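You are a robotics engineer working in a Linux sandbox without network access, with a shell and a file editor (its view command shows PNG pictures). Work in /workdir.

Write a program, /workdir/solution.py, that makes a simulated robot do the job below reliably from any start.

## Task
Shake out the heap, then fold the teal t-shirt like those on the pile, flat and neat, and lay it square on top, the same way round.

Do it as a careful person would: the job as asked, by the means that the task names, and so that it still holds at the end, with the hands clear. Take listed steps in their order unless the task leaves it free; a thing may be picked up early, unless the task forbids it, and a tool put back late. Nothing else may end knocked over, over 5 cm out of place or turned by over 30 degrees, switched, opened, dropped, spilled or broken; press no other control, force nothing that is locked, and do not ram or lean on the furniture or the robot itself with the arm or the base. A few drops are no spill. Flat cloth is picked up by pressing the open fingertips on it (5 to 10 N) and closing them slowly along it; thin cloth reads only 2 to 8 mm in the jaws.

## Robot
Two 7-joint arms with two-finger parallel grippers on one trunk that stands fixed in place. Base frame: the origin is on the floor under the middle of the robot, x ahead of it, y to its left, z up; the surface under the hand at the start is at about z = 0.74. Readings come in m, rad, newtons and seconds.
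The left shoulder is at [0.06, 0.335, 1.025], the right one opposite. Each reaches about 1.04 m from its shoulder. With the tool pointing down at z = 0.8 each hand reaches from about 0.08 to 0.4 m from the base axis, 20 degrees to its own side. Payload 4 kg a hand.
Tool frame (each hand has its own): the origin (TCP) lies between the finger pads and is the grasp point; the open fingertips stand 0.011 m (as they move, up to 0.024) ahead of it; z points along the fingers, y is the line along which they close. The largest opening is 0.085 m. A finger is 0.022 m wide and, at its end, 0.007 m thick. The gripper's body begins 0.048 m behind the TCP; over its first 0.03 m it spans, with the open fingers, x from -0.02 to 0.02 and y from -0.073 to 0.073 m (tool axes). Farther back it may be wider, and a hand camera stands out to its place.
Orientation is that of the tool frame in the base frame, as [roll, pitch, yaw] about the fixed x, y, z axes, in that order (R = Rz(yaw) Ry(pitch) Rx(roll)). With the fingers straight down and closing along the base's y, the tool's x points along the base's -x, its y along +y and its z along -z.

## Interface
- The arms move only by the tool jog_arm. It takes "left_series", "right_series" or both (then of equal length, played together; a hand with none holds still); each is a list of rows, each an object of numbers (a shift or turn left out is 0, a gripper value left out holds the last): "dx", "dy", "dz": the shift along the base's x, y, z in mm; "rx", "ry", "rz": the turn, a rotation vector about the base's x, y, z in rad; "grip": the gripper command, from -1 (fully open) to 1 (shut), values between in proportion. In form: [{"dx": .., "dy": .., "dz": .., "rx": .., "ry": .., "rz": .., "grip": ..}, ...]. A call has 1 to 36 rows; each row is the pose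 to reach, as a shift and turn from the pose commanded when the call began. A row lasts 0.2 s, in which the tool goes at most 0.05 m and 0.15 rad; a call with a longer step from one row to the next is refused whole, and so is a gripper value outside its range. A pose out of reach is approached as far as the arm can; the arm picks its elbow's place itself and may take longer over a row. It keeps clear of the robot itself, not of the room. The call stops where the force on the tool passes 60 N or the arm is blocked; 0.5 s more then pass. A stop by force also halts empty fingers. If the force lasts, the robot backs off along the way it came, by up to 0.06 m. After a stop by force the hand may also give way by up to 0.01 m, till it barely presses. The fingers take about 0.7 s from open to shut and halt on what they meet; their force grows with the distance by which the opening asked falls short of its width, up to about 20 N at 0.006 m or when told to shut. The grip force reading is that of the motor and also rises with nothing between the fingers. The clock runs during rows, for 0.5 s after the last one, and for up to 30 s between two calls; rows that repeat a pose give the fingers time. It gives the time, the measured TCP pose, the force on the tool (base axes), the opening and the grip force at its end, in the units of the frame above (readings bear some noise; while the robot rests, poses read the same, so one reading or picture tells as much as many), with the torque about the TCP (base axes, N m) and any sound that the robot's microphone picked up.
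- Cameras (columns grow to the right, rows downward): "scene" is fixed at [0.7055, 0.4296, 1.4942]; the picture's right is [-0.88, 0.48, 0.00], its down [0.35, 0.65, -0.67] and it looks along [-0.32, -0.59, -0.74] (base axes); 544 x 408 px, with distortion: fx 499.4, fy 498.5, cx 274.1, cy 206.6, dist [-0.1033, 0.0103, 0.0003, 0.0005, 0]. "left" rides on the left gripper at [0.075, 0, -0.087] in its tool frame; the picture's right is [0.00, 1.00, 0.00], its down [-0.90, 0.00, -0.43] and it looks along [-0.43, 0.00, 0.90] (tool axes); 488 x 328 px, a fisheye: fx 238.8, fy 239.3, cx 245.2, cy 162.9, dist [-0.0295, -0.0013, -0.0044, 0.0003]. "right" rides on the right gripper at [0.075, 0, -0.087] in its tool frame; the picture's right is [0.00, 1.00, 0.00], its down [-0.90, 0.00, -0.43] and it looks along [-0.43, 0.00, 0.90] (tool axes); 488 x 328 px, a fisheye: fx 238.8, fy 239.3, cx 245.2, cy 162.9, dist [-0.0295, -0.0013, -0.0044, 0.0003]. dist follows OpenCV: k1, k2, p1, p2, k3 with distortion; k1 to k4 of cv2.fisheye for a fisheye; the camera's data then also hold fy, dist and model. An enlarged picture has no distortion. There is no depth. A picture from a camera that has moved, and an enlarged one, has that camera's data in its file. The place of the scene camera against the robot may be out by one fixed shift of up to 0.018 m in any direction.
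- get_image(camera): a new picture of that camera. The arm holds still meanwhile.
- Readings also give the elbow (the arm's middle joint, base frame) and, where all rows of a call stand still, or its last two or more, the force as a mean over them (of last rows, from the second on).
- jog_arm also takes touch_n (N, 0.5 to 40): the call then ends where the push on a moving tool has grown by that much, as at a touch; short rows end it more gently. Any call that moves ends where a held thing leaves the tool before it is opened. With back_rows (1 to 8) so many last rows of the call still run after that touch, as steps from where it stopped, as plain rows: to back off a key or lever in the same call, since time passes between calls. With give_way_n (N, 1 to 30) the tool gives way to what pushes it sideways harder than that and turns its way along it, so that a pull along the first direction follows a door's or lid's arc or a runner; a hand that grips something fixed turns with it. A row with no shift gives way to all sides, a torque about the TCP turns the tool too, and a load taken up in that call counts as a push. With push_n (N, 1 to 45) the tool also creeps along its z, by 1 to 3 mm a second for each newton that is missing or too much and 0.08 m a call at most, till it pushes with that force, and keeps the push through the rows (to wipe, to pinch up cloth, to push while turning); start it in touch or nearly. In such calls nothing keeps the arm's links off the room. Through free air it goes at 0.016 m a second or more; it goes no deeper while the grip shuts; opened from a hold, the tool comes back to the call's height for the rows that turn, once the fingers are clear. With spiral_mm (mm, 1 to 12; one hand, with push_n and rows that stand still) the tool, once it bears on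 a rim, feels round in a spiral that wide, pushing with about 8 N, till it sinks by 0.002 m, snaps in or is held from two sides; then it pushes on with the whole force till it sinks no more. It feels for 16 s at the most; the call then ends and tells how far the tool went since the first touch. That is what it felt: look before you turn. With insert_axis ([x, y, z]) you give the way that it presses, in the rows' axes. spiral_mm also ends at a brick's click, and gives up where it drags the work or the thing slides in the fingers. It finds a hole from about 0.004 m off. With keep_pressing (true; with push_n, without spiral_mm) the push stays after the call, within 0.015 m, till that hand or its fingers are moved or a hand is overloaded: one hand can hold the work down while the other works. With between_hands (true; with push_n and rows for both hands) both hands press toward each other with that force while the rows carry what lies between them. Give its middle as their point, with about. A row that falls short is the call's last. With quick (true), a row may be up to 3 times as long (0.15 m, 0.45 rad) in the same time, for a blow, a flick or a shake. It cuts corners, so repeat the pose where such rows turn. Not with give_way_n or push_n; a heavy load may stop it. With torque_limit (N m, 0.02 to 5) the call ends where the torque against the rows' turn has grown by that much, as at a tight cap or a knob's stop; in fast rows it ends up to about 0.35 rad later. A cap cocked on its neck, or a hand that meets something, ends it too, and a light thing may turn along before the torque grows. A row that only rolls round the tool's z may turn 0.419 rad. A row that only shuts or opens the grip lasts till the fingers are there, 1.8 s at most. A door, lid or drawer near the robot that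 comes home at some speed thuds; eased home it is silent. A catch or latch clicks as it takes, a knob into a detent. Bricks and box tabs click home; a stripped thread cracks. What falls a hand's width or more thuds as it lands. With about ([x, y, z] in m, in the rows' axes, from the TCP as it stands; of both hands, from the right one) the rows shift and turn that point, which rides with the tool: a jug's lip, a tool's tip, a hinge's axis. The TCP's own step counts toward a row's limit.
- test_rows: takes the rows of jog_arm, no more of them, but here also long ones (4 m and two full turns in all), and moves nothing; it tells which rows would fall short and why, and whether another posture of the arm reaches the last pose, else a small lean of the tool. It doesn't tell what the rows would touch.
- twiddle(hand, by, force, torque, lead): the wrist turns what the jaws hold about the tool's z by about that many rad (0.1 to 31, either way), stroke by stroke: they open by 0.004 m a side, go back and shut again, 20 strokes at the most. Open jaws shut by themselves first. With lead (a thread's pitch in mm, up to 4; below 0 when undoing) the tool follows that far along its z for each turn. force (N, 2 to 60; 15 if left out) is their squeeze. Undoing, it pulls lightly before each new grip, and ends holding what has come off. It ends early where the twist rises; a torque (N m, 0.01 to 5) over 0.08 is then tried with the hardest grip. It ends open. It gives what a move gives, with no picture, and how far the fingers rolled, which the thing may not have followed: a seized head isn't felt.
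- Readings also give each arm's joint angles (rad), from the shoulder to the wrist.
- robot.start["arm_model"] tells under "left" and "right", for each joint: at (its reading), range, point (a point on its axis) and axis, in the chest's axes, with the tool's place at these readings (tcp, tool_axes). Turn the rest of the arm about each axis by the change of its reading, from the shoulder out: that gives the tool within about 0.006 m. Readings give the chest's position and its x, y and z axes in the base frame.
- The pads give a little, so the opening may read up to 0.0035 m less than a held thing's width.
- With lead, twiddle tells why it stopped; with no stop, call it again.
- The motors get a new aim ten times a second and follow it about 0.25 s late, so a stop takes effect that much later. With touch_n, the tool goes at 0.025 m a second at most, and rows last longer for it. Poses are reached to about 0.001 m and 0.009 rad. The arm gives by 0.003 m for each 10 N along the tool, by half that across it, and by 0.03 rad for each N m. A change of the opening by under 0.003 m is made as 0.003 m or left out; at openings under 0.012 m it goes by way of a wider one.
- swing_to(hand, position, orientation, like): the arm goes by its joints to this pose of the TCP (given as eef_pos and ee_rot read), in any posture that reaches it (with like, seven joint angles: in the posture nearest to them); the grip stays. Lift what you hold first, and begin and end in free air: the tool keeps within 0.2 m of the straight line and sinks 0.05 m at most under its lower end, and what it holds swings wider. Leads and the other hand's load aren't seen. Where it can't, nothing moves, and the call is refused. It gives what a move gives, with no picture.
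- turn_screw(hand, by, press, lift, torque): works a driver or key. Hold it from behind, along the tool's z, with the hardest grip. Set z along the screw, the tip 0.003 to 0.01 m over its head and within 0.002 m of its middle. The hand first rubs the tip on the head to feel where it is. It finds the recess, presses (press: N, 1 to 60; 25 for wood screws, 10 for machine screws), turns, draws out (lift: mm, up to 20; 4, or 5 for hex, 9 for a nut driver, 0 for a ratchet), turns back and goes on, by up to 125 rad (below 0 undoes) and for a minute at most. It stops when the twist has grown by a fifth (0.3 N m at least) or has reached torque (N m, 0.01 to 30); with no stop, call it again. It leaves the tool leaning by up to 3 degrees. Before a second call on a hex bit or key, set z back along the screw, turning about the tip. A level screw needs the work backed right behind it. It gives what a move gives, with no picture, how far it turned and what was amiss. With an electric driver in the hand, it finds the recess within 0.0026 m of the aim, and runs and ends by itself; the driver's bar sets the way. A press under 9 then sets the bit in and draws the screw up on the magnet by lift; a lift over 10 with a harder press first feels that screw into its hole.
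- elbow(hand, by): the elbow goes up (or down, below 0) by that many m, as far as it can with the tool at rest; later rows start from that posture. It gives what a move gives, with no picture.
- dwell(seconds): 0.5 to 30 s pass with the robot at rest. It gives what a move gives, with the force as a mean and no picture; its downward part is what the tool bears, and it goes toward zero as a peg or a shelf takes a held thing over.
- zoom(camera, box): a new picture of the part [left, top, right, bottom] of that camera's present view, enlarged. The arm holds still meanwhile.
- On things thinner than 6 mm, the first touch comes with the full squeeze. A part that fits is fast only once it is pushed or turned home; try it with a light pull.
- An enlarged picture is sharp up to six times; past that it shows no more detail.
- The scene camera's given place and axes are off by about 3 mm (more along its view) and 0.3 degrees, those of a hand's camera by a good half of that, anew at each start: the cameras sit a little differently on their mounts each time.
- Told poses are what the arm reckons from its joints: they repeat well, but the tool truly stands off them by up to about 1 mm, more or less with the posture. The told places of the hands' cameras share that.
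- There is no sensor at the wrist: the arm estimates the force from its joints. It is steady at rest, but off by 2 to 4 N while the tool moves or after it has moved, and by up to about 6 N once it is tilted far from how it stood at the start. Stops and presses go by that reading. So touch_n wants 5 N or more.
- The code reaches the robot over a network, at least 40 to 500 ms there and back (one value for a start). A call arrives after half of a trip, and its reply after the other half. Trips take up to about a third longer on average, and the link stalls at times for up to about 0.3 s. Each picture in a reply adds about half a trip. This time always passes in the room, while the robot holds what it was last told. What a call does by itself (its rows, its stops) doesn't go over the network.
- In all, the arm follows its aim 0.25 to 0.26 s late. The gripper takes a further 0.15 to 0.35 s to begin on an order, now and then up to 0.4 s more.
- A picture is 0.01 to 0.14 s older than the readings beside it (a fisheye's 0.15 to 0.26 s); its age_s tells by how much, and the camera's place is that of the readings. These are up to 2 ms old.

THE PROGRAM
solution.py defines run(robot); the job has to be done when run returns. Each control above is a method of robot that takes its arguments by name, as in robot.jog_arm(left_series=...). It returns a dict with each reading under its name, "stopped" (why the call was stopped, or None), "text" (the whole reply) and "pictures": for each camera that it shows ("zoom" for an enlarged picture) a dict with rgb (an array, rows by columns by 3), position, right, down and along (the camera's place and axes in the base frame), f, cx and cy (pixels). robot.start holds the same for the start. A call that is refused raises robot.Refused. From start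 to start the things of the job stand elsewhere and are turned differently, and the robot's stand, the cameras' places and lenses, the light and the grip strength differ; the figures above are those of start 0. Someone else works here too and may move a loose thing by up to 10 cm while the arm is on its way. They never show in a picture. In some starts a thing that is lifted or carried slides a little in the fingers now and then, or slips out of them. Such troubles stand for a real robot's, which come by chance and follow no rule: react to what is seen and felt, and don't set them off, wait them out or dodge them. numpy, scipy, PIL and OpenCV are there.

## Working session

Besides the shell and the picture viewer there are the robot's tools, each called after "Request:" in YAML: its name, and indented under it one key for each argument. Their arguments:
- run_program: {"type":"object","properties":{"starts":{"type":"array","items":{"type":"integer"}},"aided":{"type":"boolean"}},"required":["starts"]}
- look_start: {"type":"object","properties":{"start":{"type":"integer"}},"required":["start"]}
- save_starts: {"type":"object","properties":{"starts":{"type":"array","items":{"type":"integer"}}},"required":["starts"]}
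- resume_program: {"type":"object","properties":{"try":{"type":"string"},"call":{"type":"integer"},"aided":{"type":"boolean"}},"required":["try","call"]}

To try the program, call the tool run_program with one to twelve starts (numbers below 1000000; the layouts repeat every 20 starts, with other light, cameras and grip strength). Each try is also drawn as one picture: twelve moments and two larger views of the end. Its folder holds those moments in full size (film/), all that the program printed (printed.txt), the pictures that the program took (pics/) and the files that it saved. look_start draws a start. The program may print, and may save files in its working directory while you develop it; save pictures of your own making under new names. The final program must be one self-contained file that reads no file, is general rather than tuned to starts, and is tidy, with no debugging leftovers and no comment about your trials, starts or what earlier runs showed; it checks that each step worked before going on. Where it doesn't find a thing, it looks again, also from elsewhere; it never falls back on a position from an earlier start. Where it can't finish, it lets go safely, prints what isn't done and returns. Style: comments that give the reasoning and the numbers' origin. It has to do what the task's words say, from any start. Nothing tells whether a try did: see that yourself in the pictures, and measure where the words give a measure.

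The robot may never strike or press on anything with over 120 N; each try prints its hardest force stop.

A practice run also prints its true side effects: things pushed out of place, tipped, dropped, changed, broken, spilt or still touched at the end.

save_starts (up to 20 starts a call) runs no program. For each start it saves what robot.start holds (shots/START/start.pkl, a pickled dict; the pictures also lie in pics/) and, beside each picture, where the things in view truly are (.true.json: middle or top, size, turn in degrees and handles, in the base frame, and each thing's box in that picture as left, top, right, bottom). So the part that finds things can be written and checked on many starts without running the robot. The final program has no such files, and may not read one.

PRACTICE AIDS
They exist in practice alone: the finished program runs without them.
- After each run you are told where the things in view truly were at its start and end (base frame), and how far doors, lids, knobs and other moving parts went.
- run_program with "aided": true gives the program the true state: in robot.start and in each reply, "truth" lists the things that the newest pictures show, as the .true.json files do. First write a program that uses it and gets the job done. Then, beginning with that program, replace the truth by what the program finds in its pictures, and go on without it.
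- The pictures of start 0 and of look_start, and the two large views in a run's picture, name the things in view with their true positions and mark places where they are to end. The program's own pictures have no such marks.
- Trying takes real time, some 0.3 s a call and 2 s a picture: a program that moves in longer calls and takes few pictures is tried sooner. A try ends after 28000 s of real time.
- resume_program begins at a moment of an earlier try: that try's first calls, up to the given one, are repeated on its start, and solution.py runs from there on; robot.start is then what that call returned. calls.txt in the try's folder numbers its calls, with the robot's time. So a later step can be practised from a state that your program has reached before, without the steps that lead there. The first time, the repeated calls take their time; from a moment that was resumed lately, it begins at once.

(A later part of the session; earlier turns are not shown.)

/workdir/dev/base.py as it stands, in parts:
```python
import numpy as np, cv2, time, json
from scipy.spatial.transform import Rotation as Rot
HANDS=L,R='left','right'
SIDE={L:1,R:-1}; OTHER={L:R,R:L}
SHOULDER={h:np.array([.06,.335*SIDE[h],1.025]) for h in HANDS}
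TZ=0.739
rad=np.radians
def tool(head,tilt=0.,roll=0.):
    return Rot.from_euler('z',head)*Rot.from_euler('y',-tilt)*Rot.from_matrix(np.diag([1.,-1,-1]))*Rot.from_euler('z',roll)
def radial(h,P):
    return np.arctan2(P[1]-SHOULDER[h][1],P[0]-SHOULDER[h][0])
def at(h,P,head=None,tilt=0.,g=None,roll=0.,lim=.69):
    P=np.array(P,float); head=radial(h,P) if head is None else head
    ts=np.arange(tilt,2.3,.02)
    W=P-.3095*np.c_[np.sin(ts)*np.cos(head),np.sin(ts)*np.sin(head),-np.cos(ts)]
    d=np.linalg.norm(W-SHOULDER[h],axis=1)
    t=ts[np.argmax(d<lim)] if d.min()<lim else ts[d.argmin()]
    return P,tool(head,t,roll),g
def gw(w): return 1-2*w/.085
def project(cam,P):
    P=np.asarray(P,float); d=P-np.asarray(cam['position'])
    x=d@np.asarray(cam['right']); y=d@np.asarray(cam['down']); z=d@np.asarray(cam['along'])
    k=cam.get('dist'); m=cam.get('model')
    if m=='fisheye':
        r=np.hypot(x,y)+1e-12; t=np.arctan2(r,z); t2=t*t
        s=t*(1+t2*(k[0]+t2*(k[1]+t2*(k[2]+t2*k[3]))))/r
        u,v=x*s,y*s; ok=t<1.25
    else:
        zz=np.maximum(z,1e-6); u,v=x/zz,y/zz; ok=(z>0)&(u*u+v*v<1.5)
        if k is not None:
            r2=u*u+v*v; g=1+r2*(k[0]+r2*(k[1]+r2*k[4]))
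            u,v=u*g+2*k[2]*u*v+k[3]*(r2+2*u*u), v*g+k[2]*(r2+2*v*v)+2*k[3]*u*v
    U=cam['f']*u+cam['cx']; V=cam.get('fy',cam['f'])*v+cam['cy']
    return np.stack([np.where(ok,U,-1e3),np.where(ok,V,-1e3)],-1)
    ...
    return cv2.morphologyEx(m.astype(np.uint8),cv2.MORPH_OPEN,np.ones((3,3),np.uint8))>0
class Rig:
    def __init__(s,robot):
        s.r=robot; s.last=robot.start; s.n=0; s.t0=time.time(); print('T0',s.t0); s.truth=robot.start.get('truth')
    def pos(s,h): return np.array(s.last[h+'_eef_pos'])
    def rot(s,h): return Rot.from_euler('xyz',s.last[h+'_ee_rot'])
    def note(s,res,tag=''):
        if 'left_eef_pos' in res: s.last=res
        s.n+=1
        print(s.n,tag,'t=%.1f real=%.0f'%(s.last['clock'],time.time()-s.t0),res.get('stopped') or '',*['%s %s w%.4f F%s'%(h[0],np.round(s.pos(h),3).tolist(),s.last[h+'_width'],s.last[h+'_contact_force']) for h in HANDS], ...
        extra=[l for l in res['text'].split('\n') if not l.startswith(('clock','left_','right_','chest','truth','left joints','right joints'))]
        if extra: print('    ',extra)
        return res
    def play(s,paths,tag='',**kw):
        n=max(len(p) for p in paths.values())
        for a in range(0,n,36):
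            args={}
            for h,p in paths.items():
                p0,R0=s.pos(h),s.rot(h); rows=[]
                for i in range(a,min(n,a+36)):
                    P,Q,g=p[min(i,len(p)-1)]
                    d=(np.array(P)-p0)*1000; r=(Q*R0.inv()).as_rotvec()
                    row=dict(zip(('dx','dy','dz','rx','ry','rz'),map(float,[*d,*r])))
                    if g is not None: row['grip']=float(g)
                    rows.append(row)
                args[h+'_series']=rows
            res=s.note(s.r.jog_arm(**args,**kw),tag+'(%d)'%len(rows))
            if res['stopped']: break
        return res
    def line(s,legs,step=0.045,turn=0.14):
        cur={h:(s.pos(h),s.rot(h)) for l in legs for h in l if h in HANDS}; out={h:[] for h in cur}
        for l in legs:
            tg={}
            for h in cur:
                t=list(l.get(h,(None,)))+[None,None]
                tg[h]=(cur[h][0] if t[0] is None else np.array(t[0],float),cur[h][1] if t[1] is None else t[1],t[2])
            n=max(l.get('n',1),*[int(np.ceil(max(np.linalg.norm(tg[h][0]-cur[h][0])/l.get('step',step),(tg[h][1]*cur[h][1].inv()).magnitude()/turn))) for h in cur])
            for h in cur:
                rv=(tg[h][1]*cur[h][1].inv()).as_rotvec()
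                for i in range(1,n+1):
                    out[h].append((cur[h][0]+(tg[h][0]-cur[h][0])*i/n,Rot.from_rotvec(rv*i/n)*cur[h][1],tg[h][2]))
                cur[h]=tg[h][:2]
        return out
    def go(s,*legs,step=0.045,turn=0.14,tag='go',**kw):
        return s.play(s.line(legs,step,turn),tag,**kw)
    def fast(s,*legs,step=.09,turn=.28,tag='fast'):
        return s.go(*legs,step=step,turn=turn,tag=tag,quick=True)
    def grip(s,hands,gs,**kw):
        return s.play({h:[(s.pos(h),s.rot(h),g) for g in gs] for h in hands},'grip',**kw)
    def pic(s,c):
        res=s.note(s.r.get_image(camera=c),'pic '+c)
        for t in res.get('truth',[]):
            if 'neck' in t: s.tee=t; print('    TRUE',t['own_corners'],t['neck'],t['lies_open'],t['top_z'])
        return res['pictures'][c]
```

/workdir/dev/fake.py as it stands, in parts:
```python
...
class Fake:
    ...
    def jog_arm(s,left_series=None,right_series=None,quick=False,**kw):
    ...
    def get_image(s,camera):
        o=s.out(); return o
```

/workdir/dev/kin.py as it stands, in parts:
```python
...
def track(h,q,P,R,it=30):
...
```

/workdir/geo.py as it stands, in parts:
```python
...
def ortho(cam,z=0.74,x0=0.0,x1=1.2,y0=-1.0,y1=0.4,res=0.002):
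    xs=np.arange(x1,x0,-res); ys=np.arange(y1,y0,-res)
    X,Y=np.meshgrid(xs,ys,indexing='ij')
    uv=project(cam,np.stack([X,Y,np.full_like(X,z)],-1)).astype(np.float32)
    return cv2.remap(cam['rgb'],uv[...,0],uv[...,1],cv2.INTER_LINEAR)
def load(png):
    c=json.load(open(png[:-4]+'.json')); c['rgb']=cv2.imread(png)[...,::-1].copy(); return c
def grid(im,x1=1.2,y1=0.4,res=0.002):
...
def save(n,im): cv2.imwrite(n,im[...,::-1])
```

View /workdir/runs/004_start0/film.png

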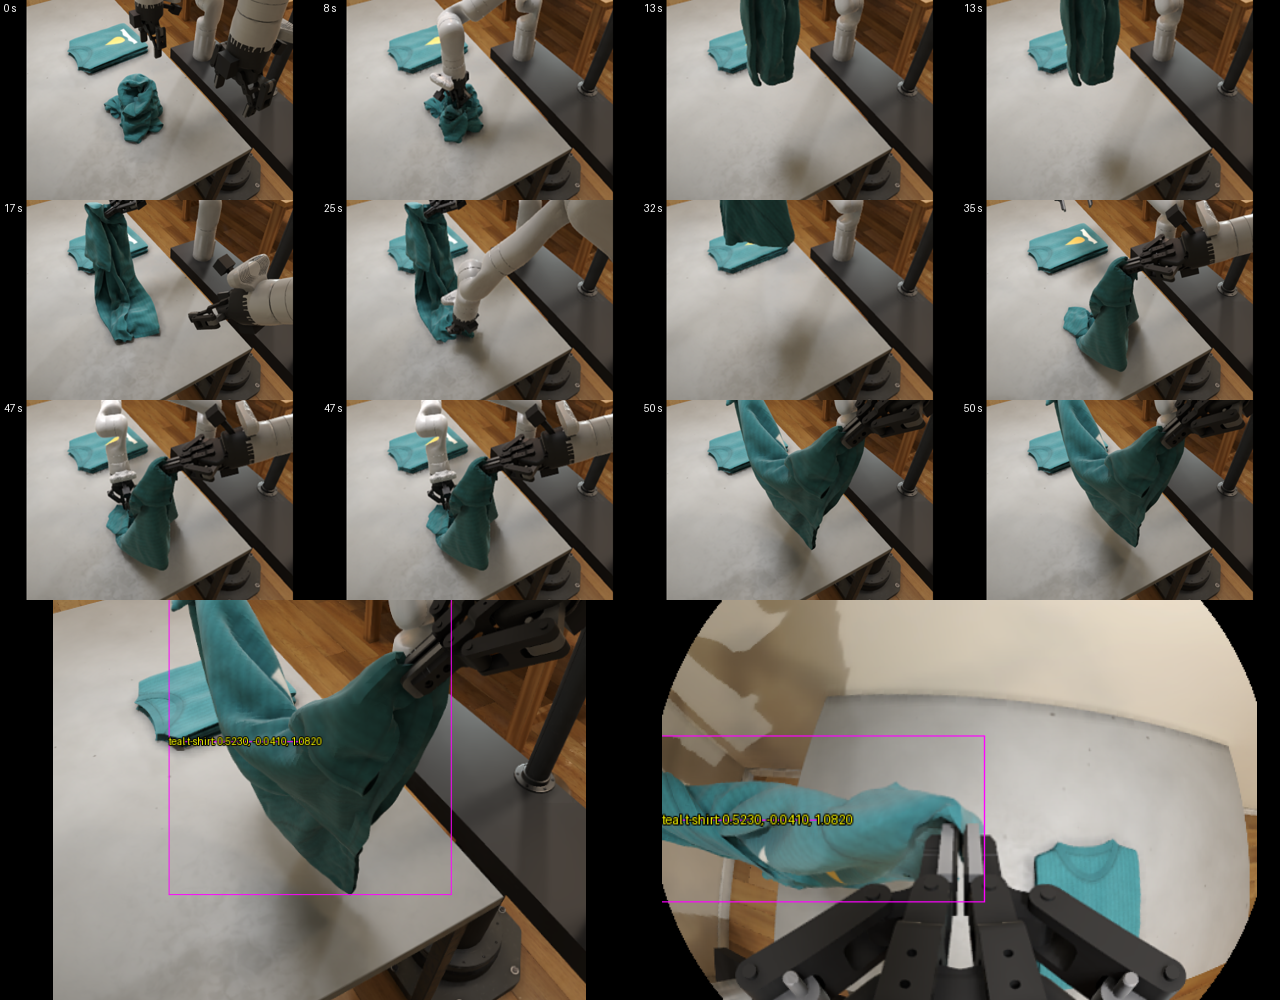

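```bash
cd /workdir; ls runs/004_start0 runs/004_start0/pics | grep -v json | tr '\n' ' '; cat > dev/sheet.py <<'E'
import sys,cv2,numpy as np,glob
def sheet(files,cols=4,w=488,h=340,out='/workdir/pics/t.png'):
    ims=[]
    for f in files:
        m=cv2.imread(f) if isinstance(f,str) else f[1][...,::-1].copy(); name=f if isinstance(f,str) else f[0]
        k=min(w/m.shape[1],h/m.shape[0]); m=cv2.resize(m,None,fx=k,fy=k,interpolation=cv2.INTER_AREA)[:h,:w]
        m=cv2.copyMakeBorder(m,0,h-m.shape[0],0,w-m.shape[1],0)
        cv2.putText(m,name.replace('runs/','').replace('pics/','').replace('.png','').replace('start','s')[-40:],(3,13),0,.45,(0,0,255),1); ims.append(m)
    while len(ims)%cols: ims.append(ims[0]*0)
    cv2.imwrite(out,np.vstack([np.hstack(ims[i:i+cols]) for i in range(0,len(ims),cols)]))
if __name__=='__main__':
    sheet(sys.argv[4:],*map(int,sys.argv[1:4]))
E
python3 dev/sheet.py 4 440 300 $(ls runs/004_start[012]/pics/0*_{left,right}.png | grep -v 000_)
```

```text
runs/004_start0: calls.txt film film.png hang14.png hang5.png pics printed.txt solution.py tip17.png tip8.png  runs/004_start0/pics: 000_left.png 000_right.png 000_scene.png 006_left.png 009_left.png 010_scene.png 015_left.png 018_right.png 020_right.png 021_scene.png 026_right.png 028_scene.png 
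```

View /workdir/pics/t.png

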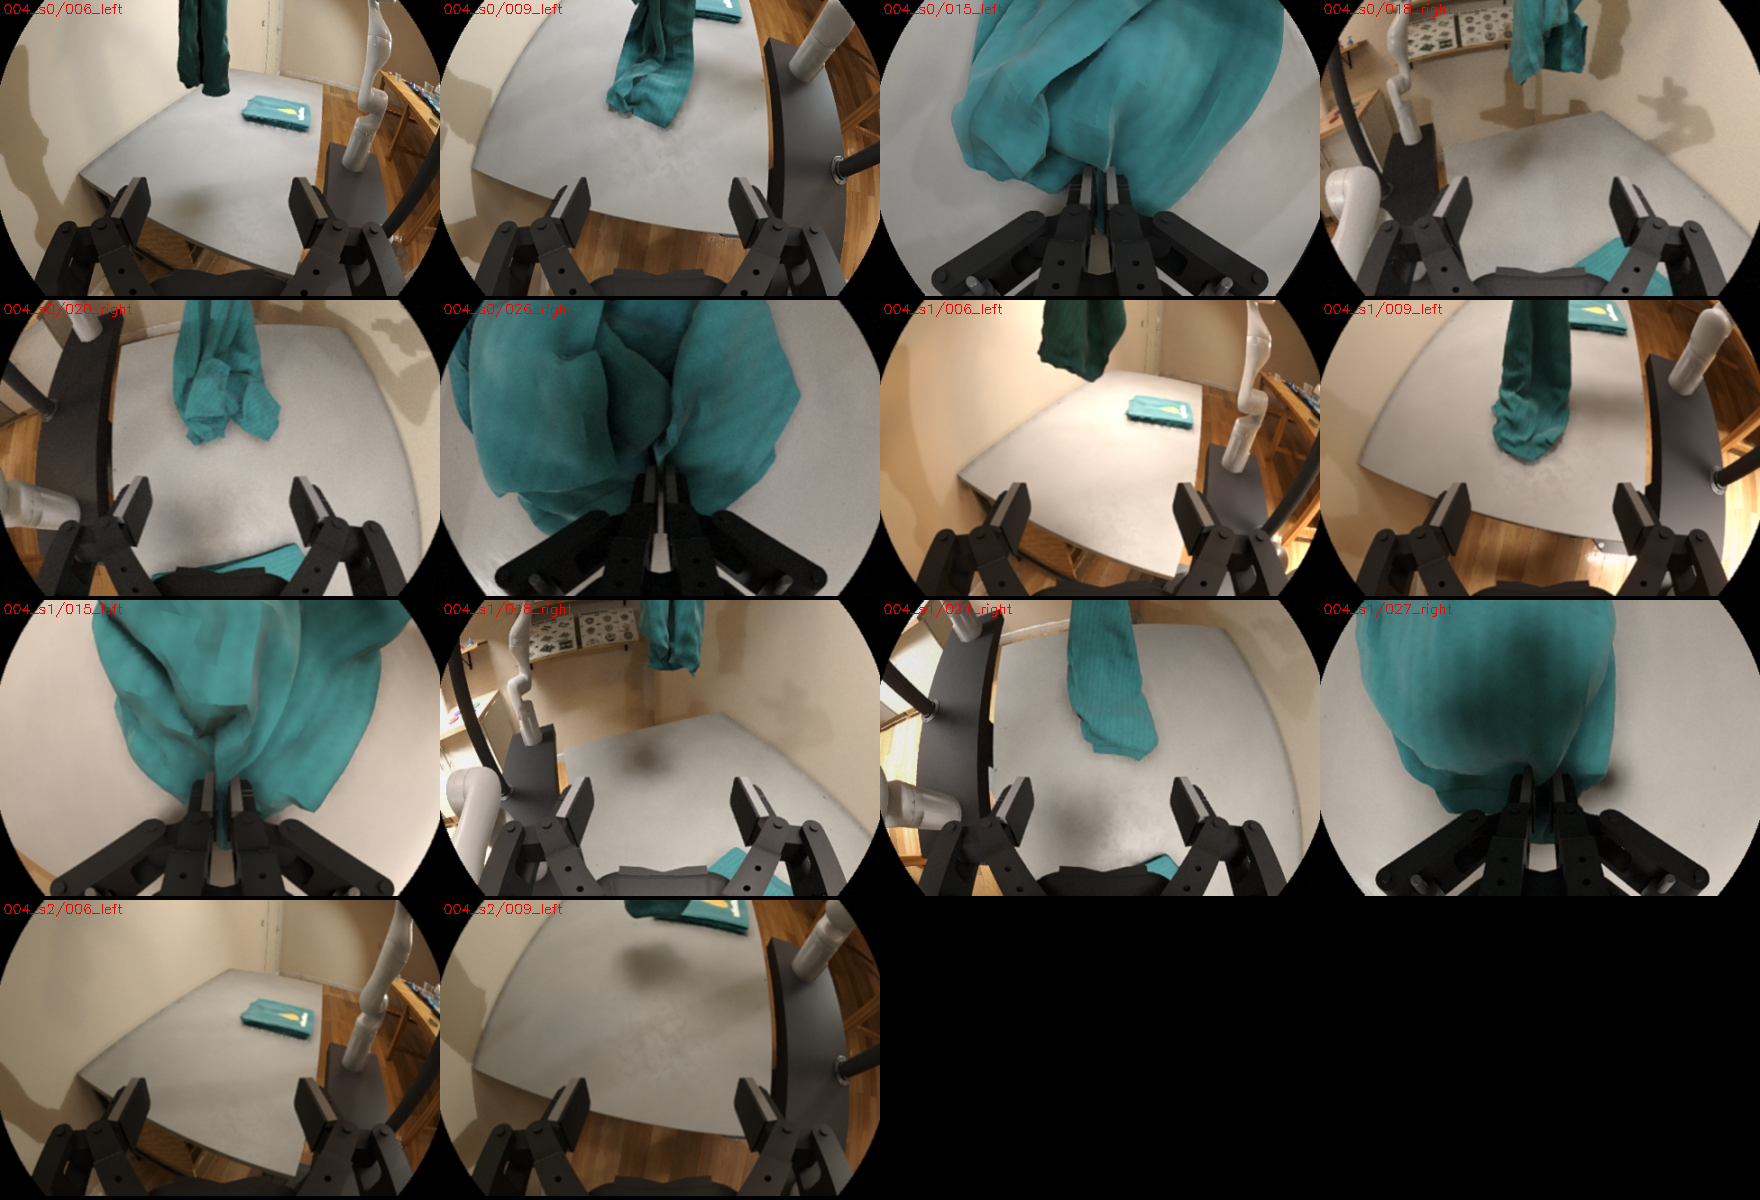

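```bash
cd /workdir; python3 - <<'E'
s=open('dev/base.py').read()
a=s.index("        print(s.n,tag"); b=s.index("        return res\n    def play")
s=s[:a]+'''        if not tag.startswith('pic'):
            print(s.n,tag,'t=%.1f/%.0f'%(s.last['clock'],time.time()-s.t0),(res.get('stopped') or '')[:40],*['%s%s w%.1f F%s'%(h[0],str(np.round(s.pos(h)*1000).astype(int).tolist()).replace(' ',''),s.last[h+'_width']*1000,str(np.round(s.last[h+'_contact_force']).astype(int).tolist()).replace(' ','')) for h in HANDS],flush=True)
            extra=[l[:150] for l in res['text'].split('\\n') if l and not l.startswith(('clock','left_','right_','chest','truth','left joints','right joints','stopped in'))]
            if extra: print('    ',extra)
'''+s[b:]
s=s.replace("print('    TRUE',t['own_corners'],t['neck'],t['lies_open'],t['top_z'])","print(s.n,c,'TRUE',str(np.round(np.array(t['own_corners']+[t['neck']])*1000).astype(int).tolist()).replace(' ',''),t['lies_open'],t['top_z'])")
s=s.replace("; print('T0',s.t0)","")
open('dev/base.py','w').write(s)
E
cat > dev/e3.py <<'E'
def pinch(g,h,P,head,w=.06):
    g.fast({h:at(h,[P[0],P[1],TZ+.15],head,rad(15),gw(w))},{h:at(h,[P[0],P[1],TZ+.04],head,rad(15)),'step':.06})
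    g.go({h:(g.pos(h)-[0,0,.03],)},step=.005,touch_n=6,tag='touch')
    g.grip([h],np.linspace(gw(w),1,4)[1:],push_n=7)
def pair(x,z,d,y=-.08,tilt=45,inw=20,g=None):
    return {h:at(h,[x,y+SIDE[h]*d/2,z],rad(-inw*SIDE[h]),rad(tilt),g) for h in HANDS}
def stretch(g,f=7):
    g.go({h:(g.pos(h)+[0,.08*SIDE[h],0],) for h in HANDS},step=.005,touch_n=f,tag='stretch')
    d=np.linalg.norm(g.pos(L)-g.pos(R)); print('span',d); return d
def run(robot):
    g=Rig(robot)
    g.fast(pair(.6,1.4,.6))
    d=stretch(g); g.pic('scene'); g.pic(L); g.pic(R)
    g.fast(pair(.65,1.25,d-.02),dict(pair(.3,.80,d-.02,tilt=10),step=.06))
    g.pic('scene')
    g.fast({L:(None,None,-1),'n':3},{L:at(L,[.3,.2,1.0])},{L:at(L,[.45,.0,1.3],0,rad(10))})
    g.pic(L); g.pic('scene')
    c=np.array(g.tee['own_corners'][2])
    pinch(g,L,c+[-.015,0,0],0)
    g.fast(pair(.55,1.2,.45),pair(.6,1.45,.58))
    d=stretch(g); g.pic('scene'); g.pic(L)
    g.fast(*[pair(.6+dx,1.45+dz,d-.02) for dx,dz in [(.1,.05),(-.05,-.05),(.1,.05),(-.05,-.05),(0,0)]],step=.14)
    g.fast(pair(.8,1.3,d-.02),dict(pair(.3,.79,d-.02,tilt=10),step=.06))
    g.pic('scene')
    g.fast({L:(None,None,-1),R:(None,None,-1),'n':3},{h:(g.pos(h)+[0,0,.2],) for h in HANDS},pair(.45,1.35,.4,tilt=5,inw=0))
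    g.pic(L); g.pic(R); g.pic('scene')
E
cat dev/base.py dev/e3.py > solution.py
```

```text
(no output)
```

Request:
resume_program:
  try: "004_start0"
  call: 23
  aided: true

```text
start 0: the program ran to its end; ended at 96 s after 24 calls; force stops 0; side effects: none; picture: runs/005_start0/film.png
truly, at the start (base frame, m): teal t-shirt middle [0.494, -0.145, 0.793], its own corners (two of the hem, then the upper outer ends) [[0.574, -0.175, 0.742], [0.546, -0.16, 0.742], [0.591, -0.064, 0.751], [0.571, -0.097, 0.748]], the middle of its top edge [0.465, -0.153, 0.836], 11% lying open
truly, at the end (base frame, m): teal t-shirt middle [0.464, -0.102, 0.747], its own corners (two of the hem, then the upper outer ends) [[0.787, -0.314, 0.743], [0.744, 0.128, 0.742], [0.352, 0.204, 0.733], [0.372, -0.384, 0.758]], the middle of its top edge [0.415, -0.118, 0.746], 70% lying open
48],[620,-274,1102]] 0.16 1.41
6 fast(12) t=62.7/97  l[334,278,844] w4.5 F[1,-3,1] r[313,-437,816] w2.8 F[-1,4,0]
     ['left hand out of reach, approached as far as the arm can: row 12 (row 12: joint 4 at its end (1 is at the shoulder); short by 0.056 m and 0.052 rad)', 'right hand out of reach, approached as far as the arm can: row 12 (row 12: joint 4 at its end (1 is at the shoulder); short by 0.02 m and 0.017 rad)']
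7 scene TRUE [[476,83,757],[369,224,742],[623,58,744],[309,-426,761],[510,-273,742]] 0.43 0.843
8 fast(10) t=67.4/134  l[450,0,1300] w85.1 F[0,-1,0] r[313,-439,816] w2.5 F[-1,0,-1]
9 left TRUE [[455,61,757],[396,135,742],[619,60,744],[315,-440,759],[516,-279,742]] 0.45 0.807
10 scene TRUE [[455,61,757],[396,135,742],[619,60,744],[315,-440,759],[516,-279,742]] 0.45 0.807
11 fast(7) t=70.1/155  l[603,60,780] w60.5 F[2,1,1] r[313,-439,816] w2.5 F[-1,0,0]
12 touch(7) t=72.0/168 stopped in row 6 (left hand): the force  l[604,60,763] w60.5 F[2,-1,3] r[313,-439,816] w2.5 F[-1,0,0]
13 grip(3) t=75.4/188  l[605,59,768] w4.5 F[1,0,8] r[313,-439,816] w2.5 F[-1,0,0]
14 fast(9) t=78.7/213  l[600,211,1444] w3.9 F[4,-1,0] r[600,-370,1450] w2.5 F[-3,0,-1]
15 stretch(17) t=82.6/237 stopped in row 17 (left hand): the force l[600,276,1446] w4.5 F[2,-7,2] r[600,-434,1450] w2.8 F[-3,4,-1]
span 0.7106092949012136
16 scene TRUE [[586,-327,969],[606,120,926],[614,269,1447],[623,-395,1416],[644,-89,1348]] 0.14 1.454
17 left TRUE [[586,-327,970],[605,116,924],[614,269,1447],[623,-395,1416],[647,-89,1349]] 0.14 1.454
18 fast(9) t=85.9/261  l[598,266,1451] w3.9 F[3,-3,2] r[600,-425,1451] w2.8 F[-3,2,0]
19 fast(15) t=89.8/292  l[340,267,828] w4.5 F[2,-5,1] r[326,-427,815] w2.8 F[-1,3,-1]
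     ['left hand out of reach, approached as far as the arm can: row 15 (row 15: joint 4 at its end (1 is at the shoulder); short by 0.055 m and 0.052 rad)', 'right hand out of reach, approached as far as the arm can: row 15 (row 15: joint 4 at its end (1 is at the shoulder); short by 0.036 m and 0.035 rad)']
20 scene TRUE [[778,-313,744],[764,126,742],[353,261,818],[336,-389,776],[408,-85,746]] 0.67 0.825
21 fast(11) t=95.4/314  l[450,120,1351] w84.8 F[2,0,2] r[450,-281,1350] w85.1 F[-1,-1,-1]
22 left TRUE [[787,-314,743],[744,128,742],[352,204,733],[372,-384,758],[415,-118,746]] 0.7 0.782
23 right TRUE [[787,-314,743],[744,128,742],[352,204,733],[372,-384,758],[415,-118,746]] 0.7 0.782
24 scene TRUE [[787,-314,743],[744,128,742],[352,204,733],[372,-384,758],[415,-118,746]] 0.7 0.782
```

```bash
cd /workdir; ls runs
```

```text
002_start1
003_start0
004_start0
004_start1
004_start2
005_start0
```

View /workdir/runs/005_start0/film.png

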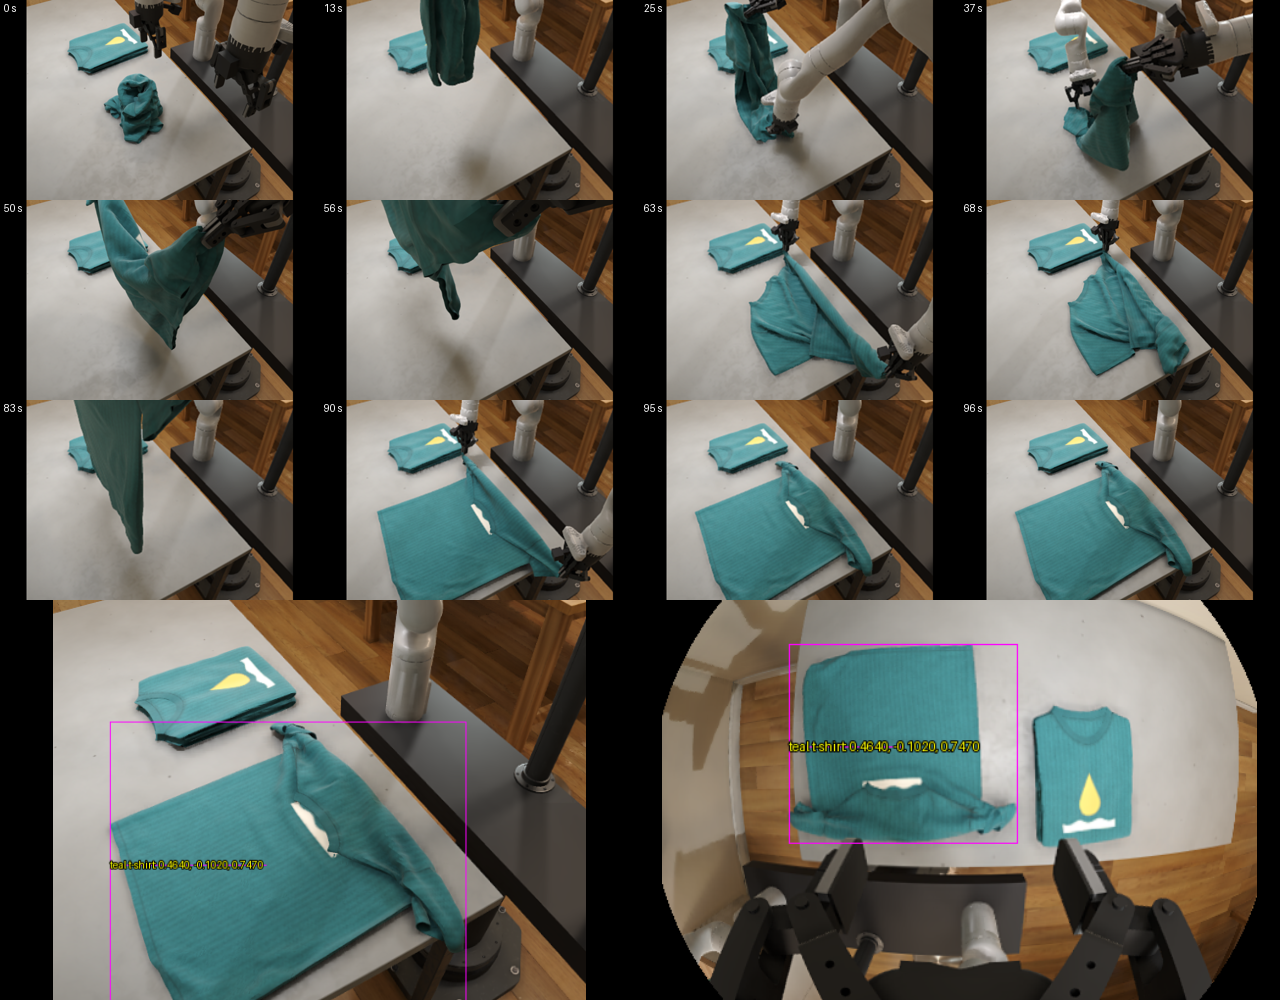

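```bash
cd /workdir; head -8 runs/005_start0/printed.txt; ls runs/005_start0/pics/*.png | tr '\n' ' '; tail -3 runs/005_start0/calls.txt;  python3 -c "
from geo import *
import glob
f=sorted(glob.glob('runs/005_start0/pics/*_[lr]*.png'))
save('pics/t.png',np.hstack([grid(ortho(load(x),z=.745,y0=-.7,y1=.4,x0=.1,x1=1.1),x1=1.1) for x in [f[-4],f[-2],f[-1]]]))"
```

```text
1 fast(2) t=51.4/12  l[600,219,1400] w3.9 F[1,-1,1] r[600,-381,1401] w2.5 F[-4,-1,0]
2 stretch(17) t=55.5/37 stopped in row 17 (right hand): the forc l[600,286,1400] w4.5 F[2,-4,1] r[600,-447,1400] w3.1 F[-3,5,-1]
span 0.7332003614292618
3 scene TRUE [[639,71,1172],[654,224,1318],[574,51,999],[616,-428,1348],[624,-274,1102]] 0.16 1.41
4 left TRUE [[634,71,1170],[657,224,1318],[580,49,996],[616,-428,1348],[622,-274,1101]] 0.16 1.41
5 right TRUE [[637,71,1172],[655,224,1318],[579,50,998],[616,-428,1348],[620,-274,1102]] 0.16 1.41
6 fast(12) t=62.7/97  l[334,278,844] w4.5 F[1,-3,1] r[313,-437,816] w2.8 F[-1,4,0]
     ['left hand out of reach, approached as far as the arm can: row 12 (row 12: joint 4 at its end (1 is at the shoulder); short by 0.056 m and 0.052 rad)', 'right hand out of reach, approached as far as the arm can: row 12 (row 12: joint 4 at its end (1 is at the shoulder); short by 0.02 m and 0.017 rad)']
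runs/005_start0/pics/031_scene.png runs/005_start0/pics/035_scene.png runs/005_start0/pics/036_left.png runs/005_start0/pics/037_right.png runs/005_start0/pics/040_scene.png runs/005_start0/pics/042_left.png runs/005_start0/pics/043_scene.png runs/005_start0/pics/051_scene.png runs/005_start0/pics/052_left.png runs/005_start0/pics/056_scene.png runs/005_start0/pics/059_left.png runs/005_start0/pics/060_right.png runs/005_start0/pics/061_scene.png 45 95.5 s get_image
46 95.7 s get_image
47 95.8 s get_image
```

View /workdir/pics/t.png

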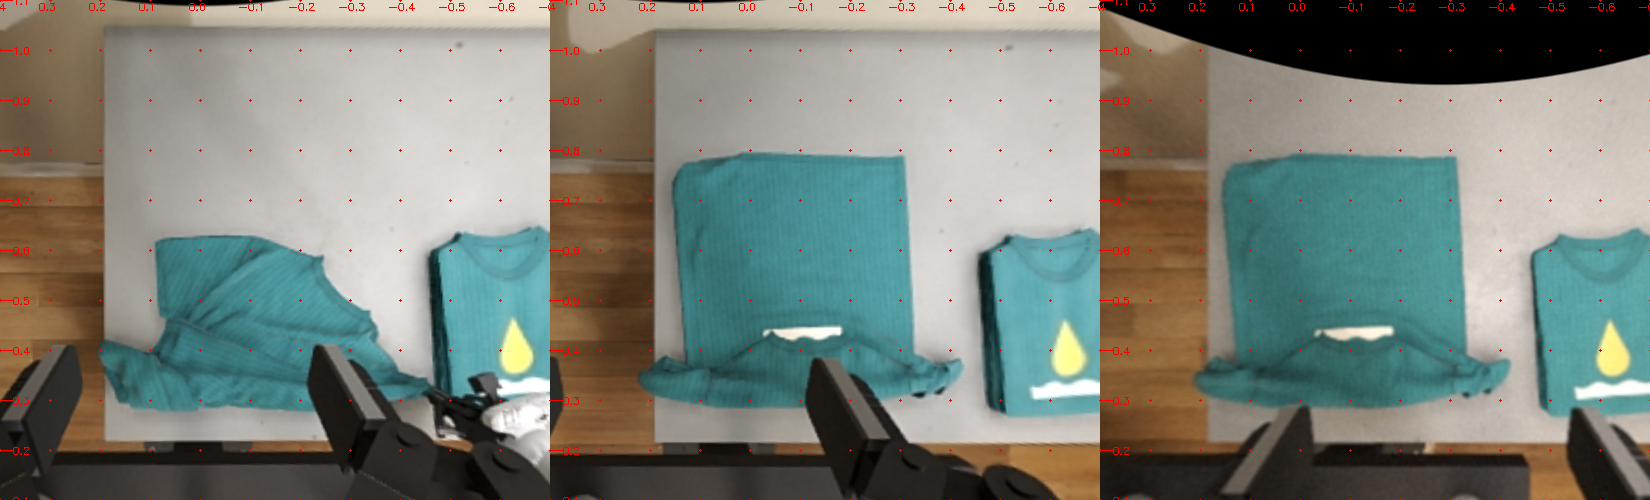

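```bash
cd /workdir; python3 -c "
from geo import *
c=load('runs/003_start0/pics/003_zoom.png')
res=.001
im=ortho(c,z=.779,x0=.2,x1=.7,y0=-.85,y1=-.35,res=res)
for ce,yaw,col in [((.457,-.609),-86,(255,0,0)),((.469,-.601),-87,(0,0,255))]:
    a=np.radians(yaw); u=np.array([np.cos(a),np.sin(a)]); v=np.array([-u[1],u[0]])
    P=np.array([np.array(ce)+s*.143*u+t*.186*v for s,t in[(1,1),(1,-1),(-1,-1),(-1,1)]])
    cv2.polylines(im,[np.c_[(-.35-P[:,1])/res,(.7-P[:,0])/res].round().astype(np.int32)],True,col,1)
save('pics/t.png',cv2.resize(grid(im,.7,-.35,res),None,fx=1.6,fy=1.6))"; grep -o '{"name": "folded[^}]*}' shots/*/pics/*.true.json | cut -c1-220
```

```text
shots/9/pics/000_left.true.json:{"name": "folded t-shirt", "centre": [0.452, -0.538, 0.769], "size": [0.286, 0.372, 0.02], "yaw": -96.0, "tilt": 0, "foot_top_z": [0.76, 0.779], "box": [-12, 61, 48, 192]}
shots/9/pics/000_left.true.json:{"name": "folded t-shirt", "centre": [0.465, -0.543, 0.749], "size": [0.286, 0.372, 0.02], "yaw": -97.0, "tilt": 0, "foot_top_z": [0.736, 0.762], "box": [7, 69, 50, 191]}
shots/9/pics/000_right.true.json:{"name": "folded t-shirt", "centre": [0.452, -0.538, 0.769], "size": [0.286, 0.372, 0.02], "yaw": -96.0, "tilt": 0, "foot_top_z": [0.76, 0.779], "box": [-1, -34, 160, 187]}
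shots/9/pics/000_right.true.json:{"name": "folded t-shirt", "centre": [0.465, -0.543, 0.749], "size": [0.286, 0.372, 0.02], "yaw": -97.0, "tilt": 0, "foot_top_z": [0.736, 0.762], "box": [103, -14, 158, 183]}
shots/9/pics/000_scene.true.json:{"name": "folded t-shirt", "centre": [0.452, -0.538, 0.769], "size": [0.286, 0.372, 0.02], "yaw": -96.0, "tilt": 0, "foot_top_z": [0.76, 0.779], "box": [-7, 299, 74, 418]}
shots/9/pics/000_scene.true.json:{"name": "folded t-shirt", "centre": [0.465, -0.543, 0.749], "size": [0.286, 0.372, 0.02], "yaw": -97.0, "tilt": 0, "foot_top_z": [0.736, 0.762], "box": [48, 307, 79, 418]}
```

View /workdir/pics/t.png

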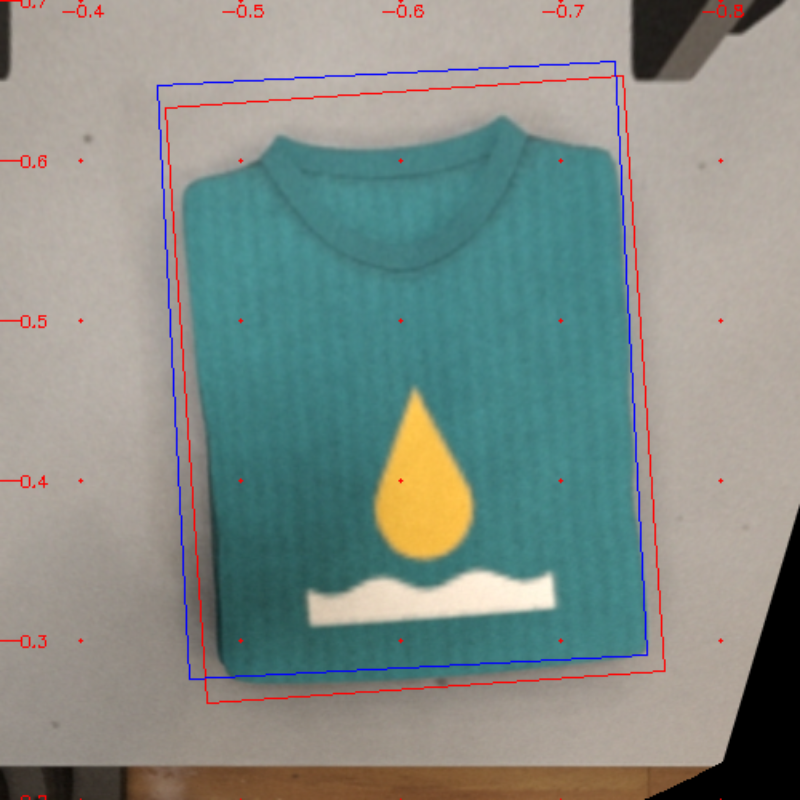

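```bash
cd /workdir; python3 - <<'E'
s=open('dev/base.py').read()
vis=s[s.index("def project"):s.index("class Rig")]
head='''import numpy as np, cv2, time, json
from scipy.spatial.transform import Rotation as Rot
HANDS=L,R='left','right'
SIDE={L:1,R:-1}; OTHER={L:R,R:L}
SHOULDER={h:np.array([.06,.335*SIDE[h],1.025]) for h in HANDS}
TZ=0.739; TIP=.023; HAND=.3095+TIP
rad=np.radians
def unit(a): return np.array([np.cos(a),np.sin(a)])
def tool(head,tilt):
    return Rot.from_euler('yz',[-rad(tilt),rad(head)])*Rot.from_matrix(np.diag([1.,-1,-1]))
def radial(h,P): return np.degrees(np.arctan2(P[1]-SHOULDER[h][1],P[0]-SHOULDER[h][0]))
def lean(h,P,head,tilt,far=.705):
    ts=np.arange(-50,125,.5); t=rad(ts)
    W=np.asarray(P)-HAND*np.c_[np.outer(np.sin(t),unit(rad(head))),-np.cos(t)]
    d=np.linalg.norm(W-SHOULDER[h],axis=1)
    return ts[np.argmin(abs(ts-tilt)+1e4*(np.maximum(d-far,0)+np.maximum(.28-d,0)))]
def at(xy,z,head=None,tilt=None,w=None):
    return dict(P=np.array([xy[0],xy[1],z],float),head=head,tilt=tilt,w=w)
def gw(w): return float(np.clip(1-2*w/.085,-1,1))
'''
rig='''class Rig:
    def __init__(s,robot):
        s.r=robot; s.last=robot.start; s.n=0; s.t0=time.time(); s.truth=robot.start.get('truth')
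        for t in s.truth or []:
            if 'neck' in t: s.tee=t
    def tcp(s,h): return np.array(s.last[h+'_eef_pos'])
    def rot(s,h): return Rot.from_euler('xyz',s.last[h+'_ee_rot'])
    def pos(s,h): return s.tcp(h)+TIP*s.rot(h).as_matrix()[:,2]
    def width(s,h): return s.last[h+'_width']
    def state(s,h):
        M=s.rot(h).as_matrix(); head=np.degrees(np.arctan2(M[0,1],-M[1,1])); r=radial(h,s.pos(h))+20*SIDE[h]*-1
        head=r+(head-r+180)%360-180
        return np.r_[s.pos(h),head,np.degrees(np.arctan2(M[:2,2]@unit(rad(head)),-M[2,2]))]
    def note(s,res,tag=''):
        if 'left_eef_pos' in res: s.last=res
        s.n+=1
        if not tag.startswith('pic'):
            f=lambda v:str(np.round(v).astype(int).tolist()).replace(' ','')
            print(s.n,tag,'t=%.0f/%.0f'%(s.last['clock'],time.time()-s.t0),(res.get('stopped') or '').replace('stopped in ','').replace('the force on the tool changed by as much','touch')[:36],*['%s%s w%.1f F%s'%(h[0],f(s.state(h)*[1e3,1e3,1e3,1,1]),s.last[h+'_width']*1000,f(s.last[h+'_contact_force'])) for h in HANDS],flush=True)
            extra=[l.replace('out of reach, approached as far as the arm can','SHORT')[:150] for l in res['text'].split('\\n') if l and not l.startswith(('clock','left_','right_','chest','truth','left joints','right joints','stopped in'))]
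            if extra: print('    ',extra)
        return res
    def play(s,paths,tag='',**kw):
        n=len(next(iter(paths.values())))
        for a in range(0,n,36):
            args={}
            for h,p in paths.items():
                p0,R0=s.tcp(h),s.rot(h); rows=[]
                for v,w in p[a:a+36]:
                    Q=tool(v[3],v[4]); d=(v[:3]-TIP*Q.as_matrix()[:,2]-p0)*1000; r=(Q*R0.inv()).as_rotvec()
                    row=dict(zip(('dx','dy','dz','rx','ry','rz'),map(float,[*d,*r])))
                    if w is not None: row['grip']=gw(w)
                    rows.append(row)
                args[h+'_series']=rows
            res=s.note(s.r.jog_arm(**args,**kw),tag+'(%d)'%len(rows))
            if res['stopped']: break
        return res
    def plan(s,legs,step,turn):
        cur={h:s.state(h) for l in legs for h in l if h in HANDS}; out={h:[] for h in cur}
        u=np.linspace(0,1,41)
        for l in legs:
            dense={}; cost=np.zeros(len(u)-1)
            for h in cur:
                t=l.get(h,{}); a=cur[h]; b=a.copy()
                if t.get('P') is not None: b[:3]=t['P']
                if t.get('head') is not None: b[3]=t['head']
                b[4]=lean(h,b[:3],b[3],b[4] if t.get('tilt') is None else t['tilt']) if 'P' in t else b[4]
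                V=a+u[:,None]*(b-a)
                if 'P' in t:
                    V[1:-1,4]=[lean(h,v[:3],v[3],v[4],.715) for v in V[1:-1]]
                dense[h]=V; D=np.diff(V,axis=0); ang=rad(np.hypot(D[:,3],D[:,4]))
                cost=np.maximum(cost,np.maximum((np.linalg.norm(D[:,:3],axis=1)+TIP*ang)/l.get('step',step),ang/turn)); cur[h]=b
            c=np.r_[0,np.cumsum(cost+1e-6)]; n=max(l.get('n',1),int(np.ceil(c[-1]-1e-3)))
            for h in cur:
                out[h]+=[(np.array([np.interp(c[-1]*i/n,c,x) for x in dense[h].T]),l.get(h,{}).get('w')) for i in range(1,n+1)]
        return out
    def go(s,*legs,step=0.045,turn=0.135,tag='go',**kw):
        return s.play(s.plan(legs,step,turn),tag,**kw)
    def fast(s,*legs,step=.09,turn=.28,tag='fast'):
        return s.go(*legs,step=step,turn=turn,tag=tag,quick=True)
    def pic(s,c):
        res=s.note(s.r.get_image(camera=c),'pic '+c)
        for t in res.get('truth',[]):
            if 'neck' in t:
                if t['own_corners']!=getattr(s,'tee',{}).get('own_corners'): print(s.n,c,'TRUE',str(np.round(np.array(t['own_corners']+[t['neck']])*1000).astype(int).tolist()).replace(' ',''),t['lies_open'],t['top_z'])
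                s.tee=t
        return res['pictures'][c]
    def pinch(s,spots,w=.045,z=TZ,via=(),push=7):
        """spots: hand -> (xy, head, tilt)"""
        low={}
        for h,(xy,head,tilt) in spots.items():
            t=lean(h,[xy[0],xy[1],z+.01],head,tilt); low[h]=(xy,z+.011*abs(np.sin(rad(t))),head,t)
        s.fast(*via,{h:at(xy,zz+.08,head,t,w) for h,(xy,zz,head,t) in low.items()},dict({h:at(xy,zz+.012,head,t) for h,(xy,zz,head,t) in low.items()},step=.04),tag='above')
        s.go({h:at(xy,zz-.008,head,t) for h,(xy,zz,head,t) in low.items()},step=.005,touch_n=6,tag='touch')
        s.go({},*[{h:dict(w=x) for h in spots} for x in (w,w*.66,w*.33,0)],push_n=push,tag='pinch')
    def up(s,dz,hands=HANDS,**kw): return {h:at(s.pos(h),s.pos(h)[2]+dz,**kw) for h in hands}
    def opened(s,hands=HANDS,w=.04): return dict({h:dict(w=w) for h in hands},n=4)
def pair(x,z,d,y=-.08,tilt=45,inw=20,turn=0):
    return {h:at(np.array([x,y])+SIDE[h]*d/2*unit(rad(90+turn)),z,-inw*SIDE[h]+turn*.4,tilt) for h in HANDS}
'''
open('dev/base.py','w').write(head+vis+rig)
E
cat > dev/e4.py <<'E'
def span(g): return np.linalg.norm(g.pos(L)-g.pos(R))
def stretch(g,f=6):
    d=(g.pos(L)-g.pos(R))/span(g)
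    g.go({h:dict(P=g.pos(h)+d*.06*SIDE[h]) for h in HANDS},step=.005,touch_n=f,tag='stretch')
    print('span',span(g)); return span(g)
def view(g,*via):
    g.fast(*via,{L:at([.48,.1],1.36,0,12,.085),R:at([.48,-.3],1.36,0,12,.085)},tag='view')
    g.pic(L); g.pic(R); g.pic('scene'); return np.array(g.tee['own_corners'])
def run(robot):
    g=Rig(robot)
    g.pinch({L:([.745,.115],-15,0),R:([.765,-.288],5,0)})
    g.fast(g.up(.1),pair(.62,1.15,.39,tilt=30),pair(.42,1.44,.39,tilt=50),dict(n=2))
    d=stretch(g)-.012; g.pic('scene'); g.pic(L)
    g.fast(pair(.5,1.4,d,y=-.17,turn=-45),pair(.56,1.2,d,y=-.22,turn=-90,tilt=45),dict(pair(.56,.765,d,y=0.,turn=-90,tilt=20),step=.07),g.opened(),tag='swap')
    far,near=g.pos(L)[:2],g.pos(R)[:2]
    c=view(g,g.up(.15))
    c=c[:2,:2][np.argsort(c[:2,0])]
    g.pinch({L:(c[0]+[.025,-.025],-45,0),R:(c[1]+[-.025,-.025],20,0)})
    d=span(g)-.01
    g.fast(g.up(.1),pair(.55,1.2,d,y=-.1,turn=45),pair(.45,1.46,d,y=-.04,tilt=50),dict(n=2))
    d=stretch(g)-.01; g.pic('scene')
    y=-.06
    g.fast(*[pair(.45+dx,1.46+dz,d,y=y,tilt=50) for dx,dz in [(.06,.04),(-.06,-.02),(.06,.04),(-.06,-.02),(-.1,-.02)]],step=.14,tag='shake')
    g.fast(pair(.27,1.42,d,y=y,tilt=50),dict(n=3),dict(pair(.72,.9,d,y=y,tilt=30,inw=10),step=.06),dict(pair(.88,.765,d,y=y,tilt=30,inw=10),step=.05),g.opened(),tag='lay')
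    c=view(g,g.up(.12))
E
cat > dev/chk.py <<'E'
import sys; sys.path[:0]=['/workdir','/workdir/dev']
import solution,fake,re,numpy as np,io,contextlib
f=fake.Fake()
if len(sys.argv)>1:
    f.q={'left':np.array([0.3,.3,0,1.5,0,1.3,0]),'right':np.array([0.,.3,0,1.5,0,1.3,0])}
    for h,P in (('left',[.45,.12,1.35]),('right',[.45,-.28,1.35])): f.q[h],e=fake.track(h,f.q[h],np.array(P),solution.tool(0,5),200)
    f.start.update(f.out()); f.st['truth']=f.start['truth']=[dict(own_corners=eval(sys.argv[1]),neck=[0,0,0],lies_open=0,top_z=0)]
b=io.StringIO()
try:
    with contextlib.redirect_stdout(b): solution.run(f)
finally:
    print('\n'.join(re.sub(r' w85.1 F\[0,0,0\]','',l) for l in b.getvalue().split('\n')))
E
cat dev/base.py dev/e4.py > solution.py; cd /tmp/w; python3 /workdir/dev/chk.py "[[.34,.02,.74],[.78,.02,.74],[.4,-.4,.74],[.4,.2,.74]]"
```

```text
Traceback (most recent call last):
  File "/workdir/dev/chk.py", line 10, in <module>
    with contextlib.redirect_stdout(b): solution.run(f)
                                        ~~~~~~~~~~~~^^^
  File "/workdir/solution.py", line 134, in run
    g.pinch({L:([.745,.115],-15,0),R:([.765,-.288],5,0)})
    ~~~~~~~^^^^^^^^^^^^^^^^^^^^^^^^^^^^^^^^^^^^^^^^^^^^^^
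  File "/workdir/solution.py", line 117, in pinch
    s.fast(*via,{h:at(xy,zz+.08,head,t,w) for h,(xy,zz,head,t) in low.items()},dict({h:at(xy,zz+.012,head,t) for h,(xy,zz,head,t) in low.items()},step=.04),tag='above')
    ~~~~~~^^^^^^^^^^^^^^^^^^^^^^^^^^^^^^^^^^^^^^^^^^^^^^^^^^^^^^^^^^^^^^^^^^^^^^^^^^^^^^^^^^^^^^^^^^^^^^^^^^^^^^^^^^^^^^^^^^^^^^^^^^^^^^^^^^^^^^^^^^^^^^^^^^^^^^^^^^^^^^
  File "/workdir/solution.py", line 104, in fast
    return s.go(*legs,step=step,turn=turn,tag=tag,quick=True)
           ~~~~^^^^^^^^^^^^^^^^^^^^^^^^^^^^^^^^^^^^^^^^^^^^^^
  File "/workdir/solution.py", line 102, in go
    return s.play(s.plan(legs,step,turn),tag,**kw)
           ~~~~~~^^^^^^^^^^^^^^^^^^^^^^^^^^^^^^^^^
  File "/workdir/solution.py", line 79, in play
    res=s.note(s.r.jog_arm(**args,**kw),tag+'(%d)'%len(rows))
               ~~~~~~~~~~~^^^^^^^^^^^^^
  File "/workdir/dev/fake.py", line 21, in jog_arm
    assert np.linalg.norm(p-pp)<=.05*k and (Q*pr.inv()).magnitude()<=.15*k,(h,i,np.linalg.norm(p-pp),(Q*pr.inv()).magnitude())
           ^^^^^^^^^^^^^^^^^^^^^^^^^^^^^^^^^^^^^^^^^^^^^^^^^^^^^^^^^^^^^^^
AssertionError: ('left', 0, np.float64(0.06330729145794149), 0.6111155898396042)
```

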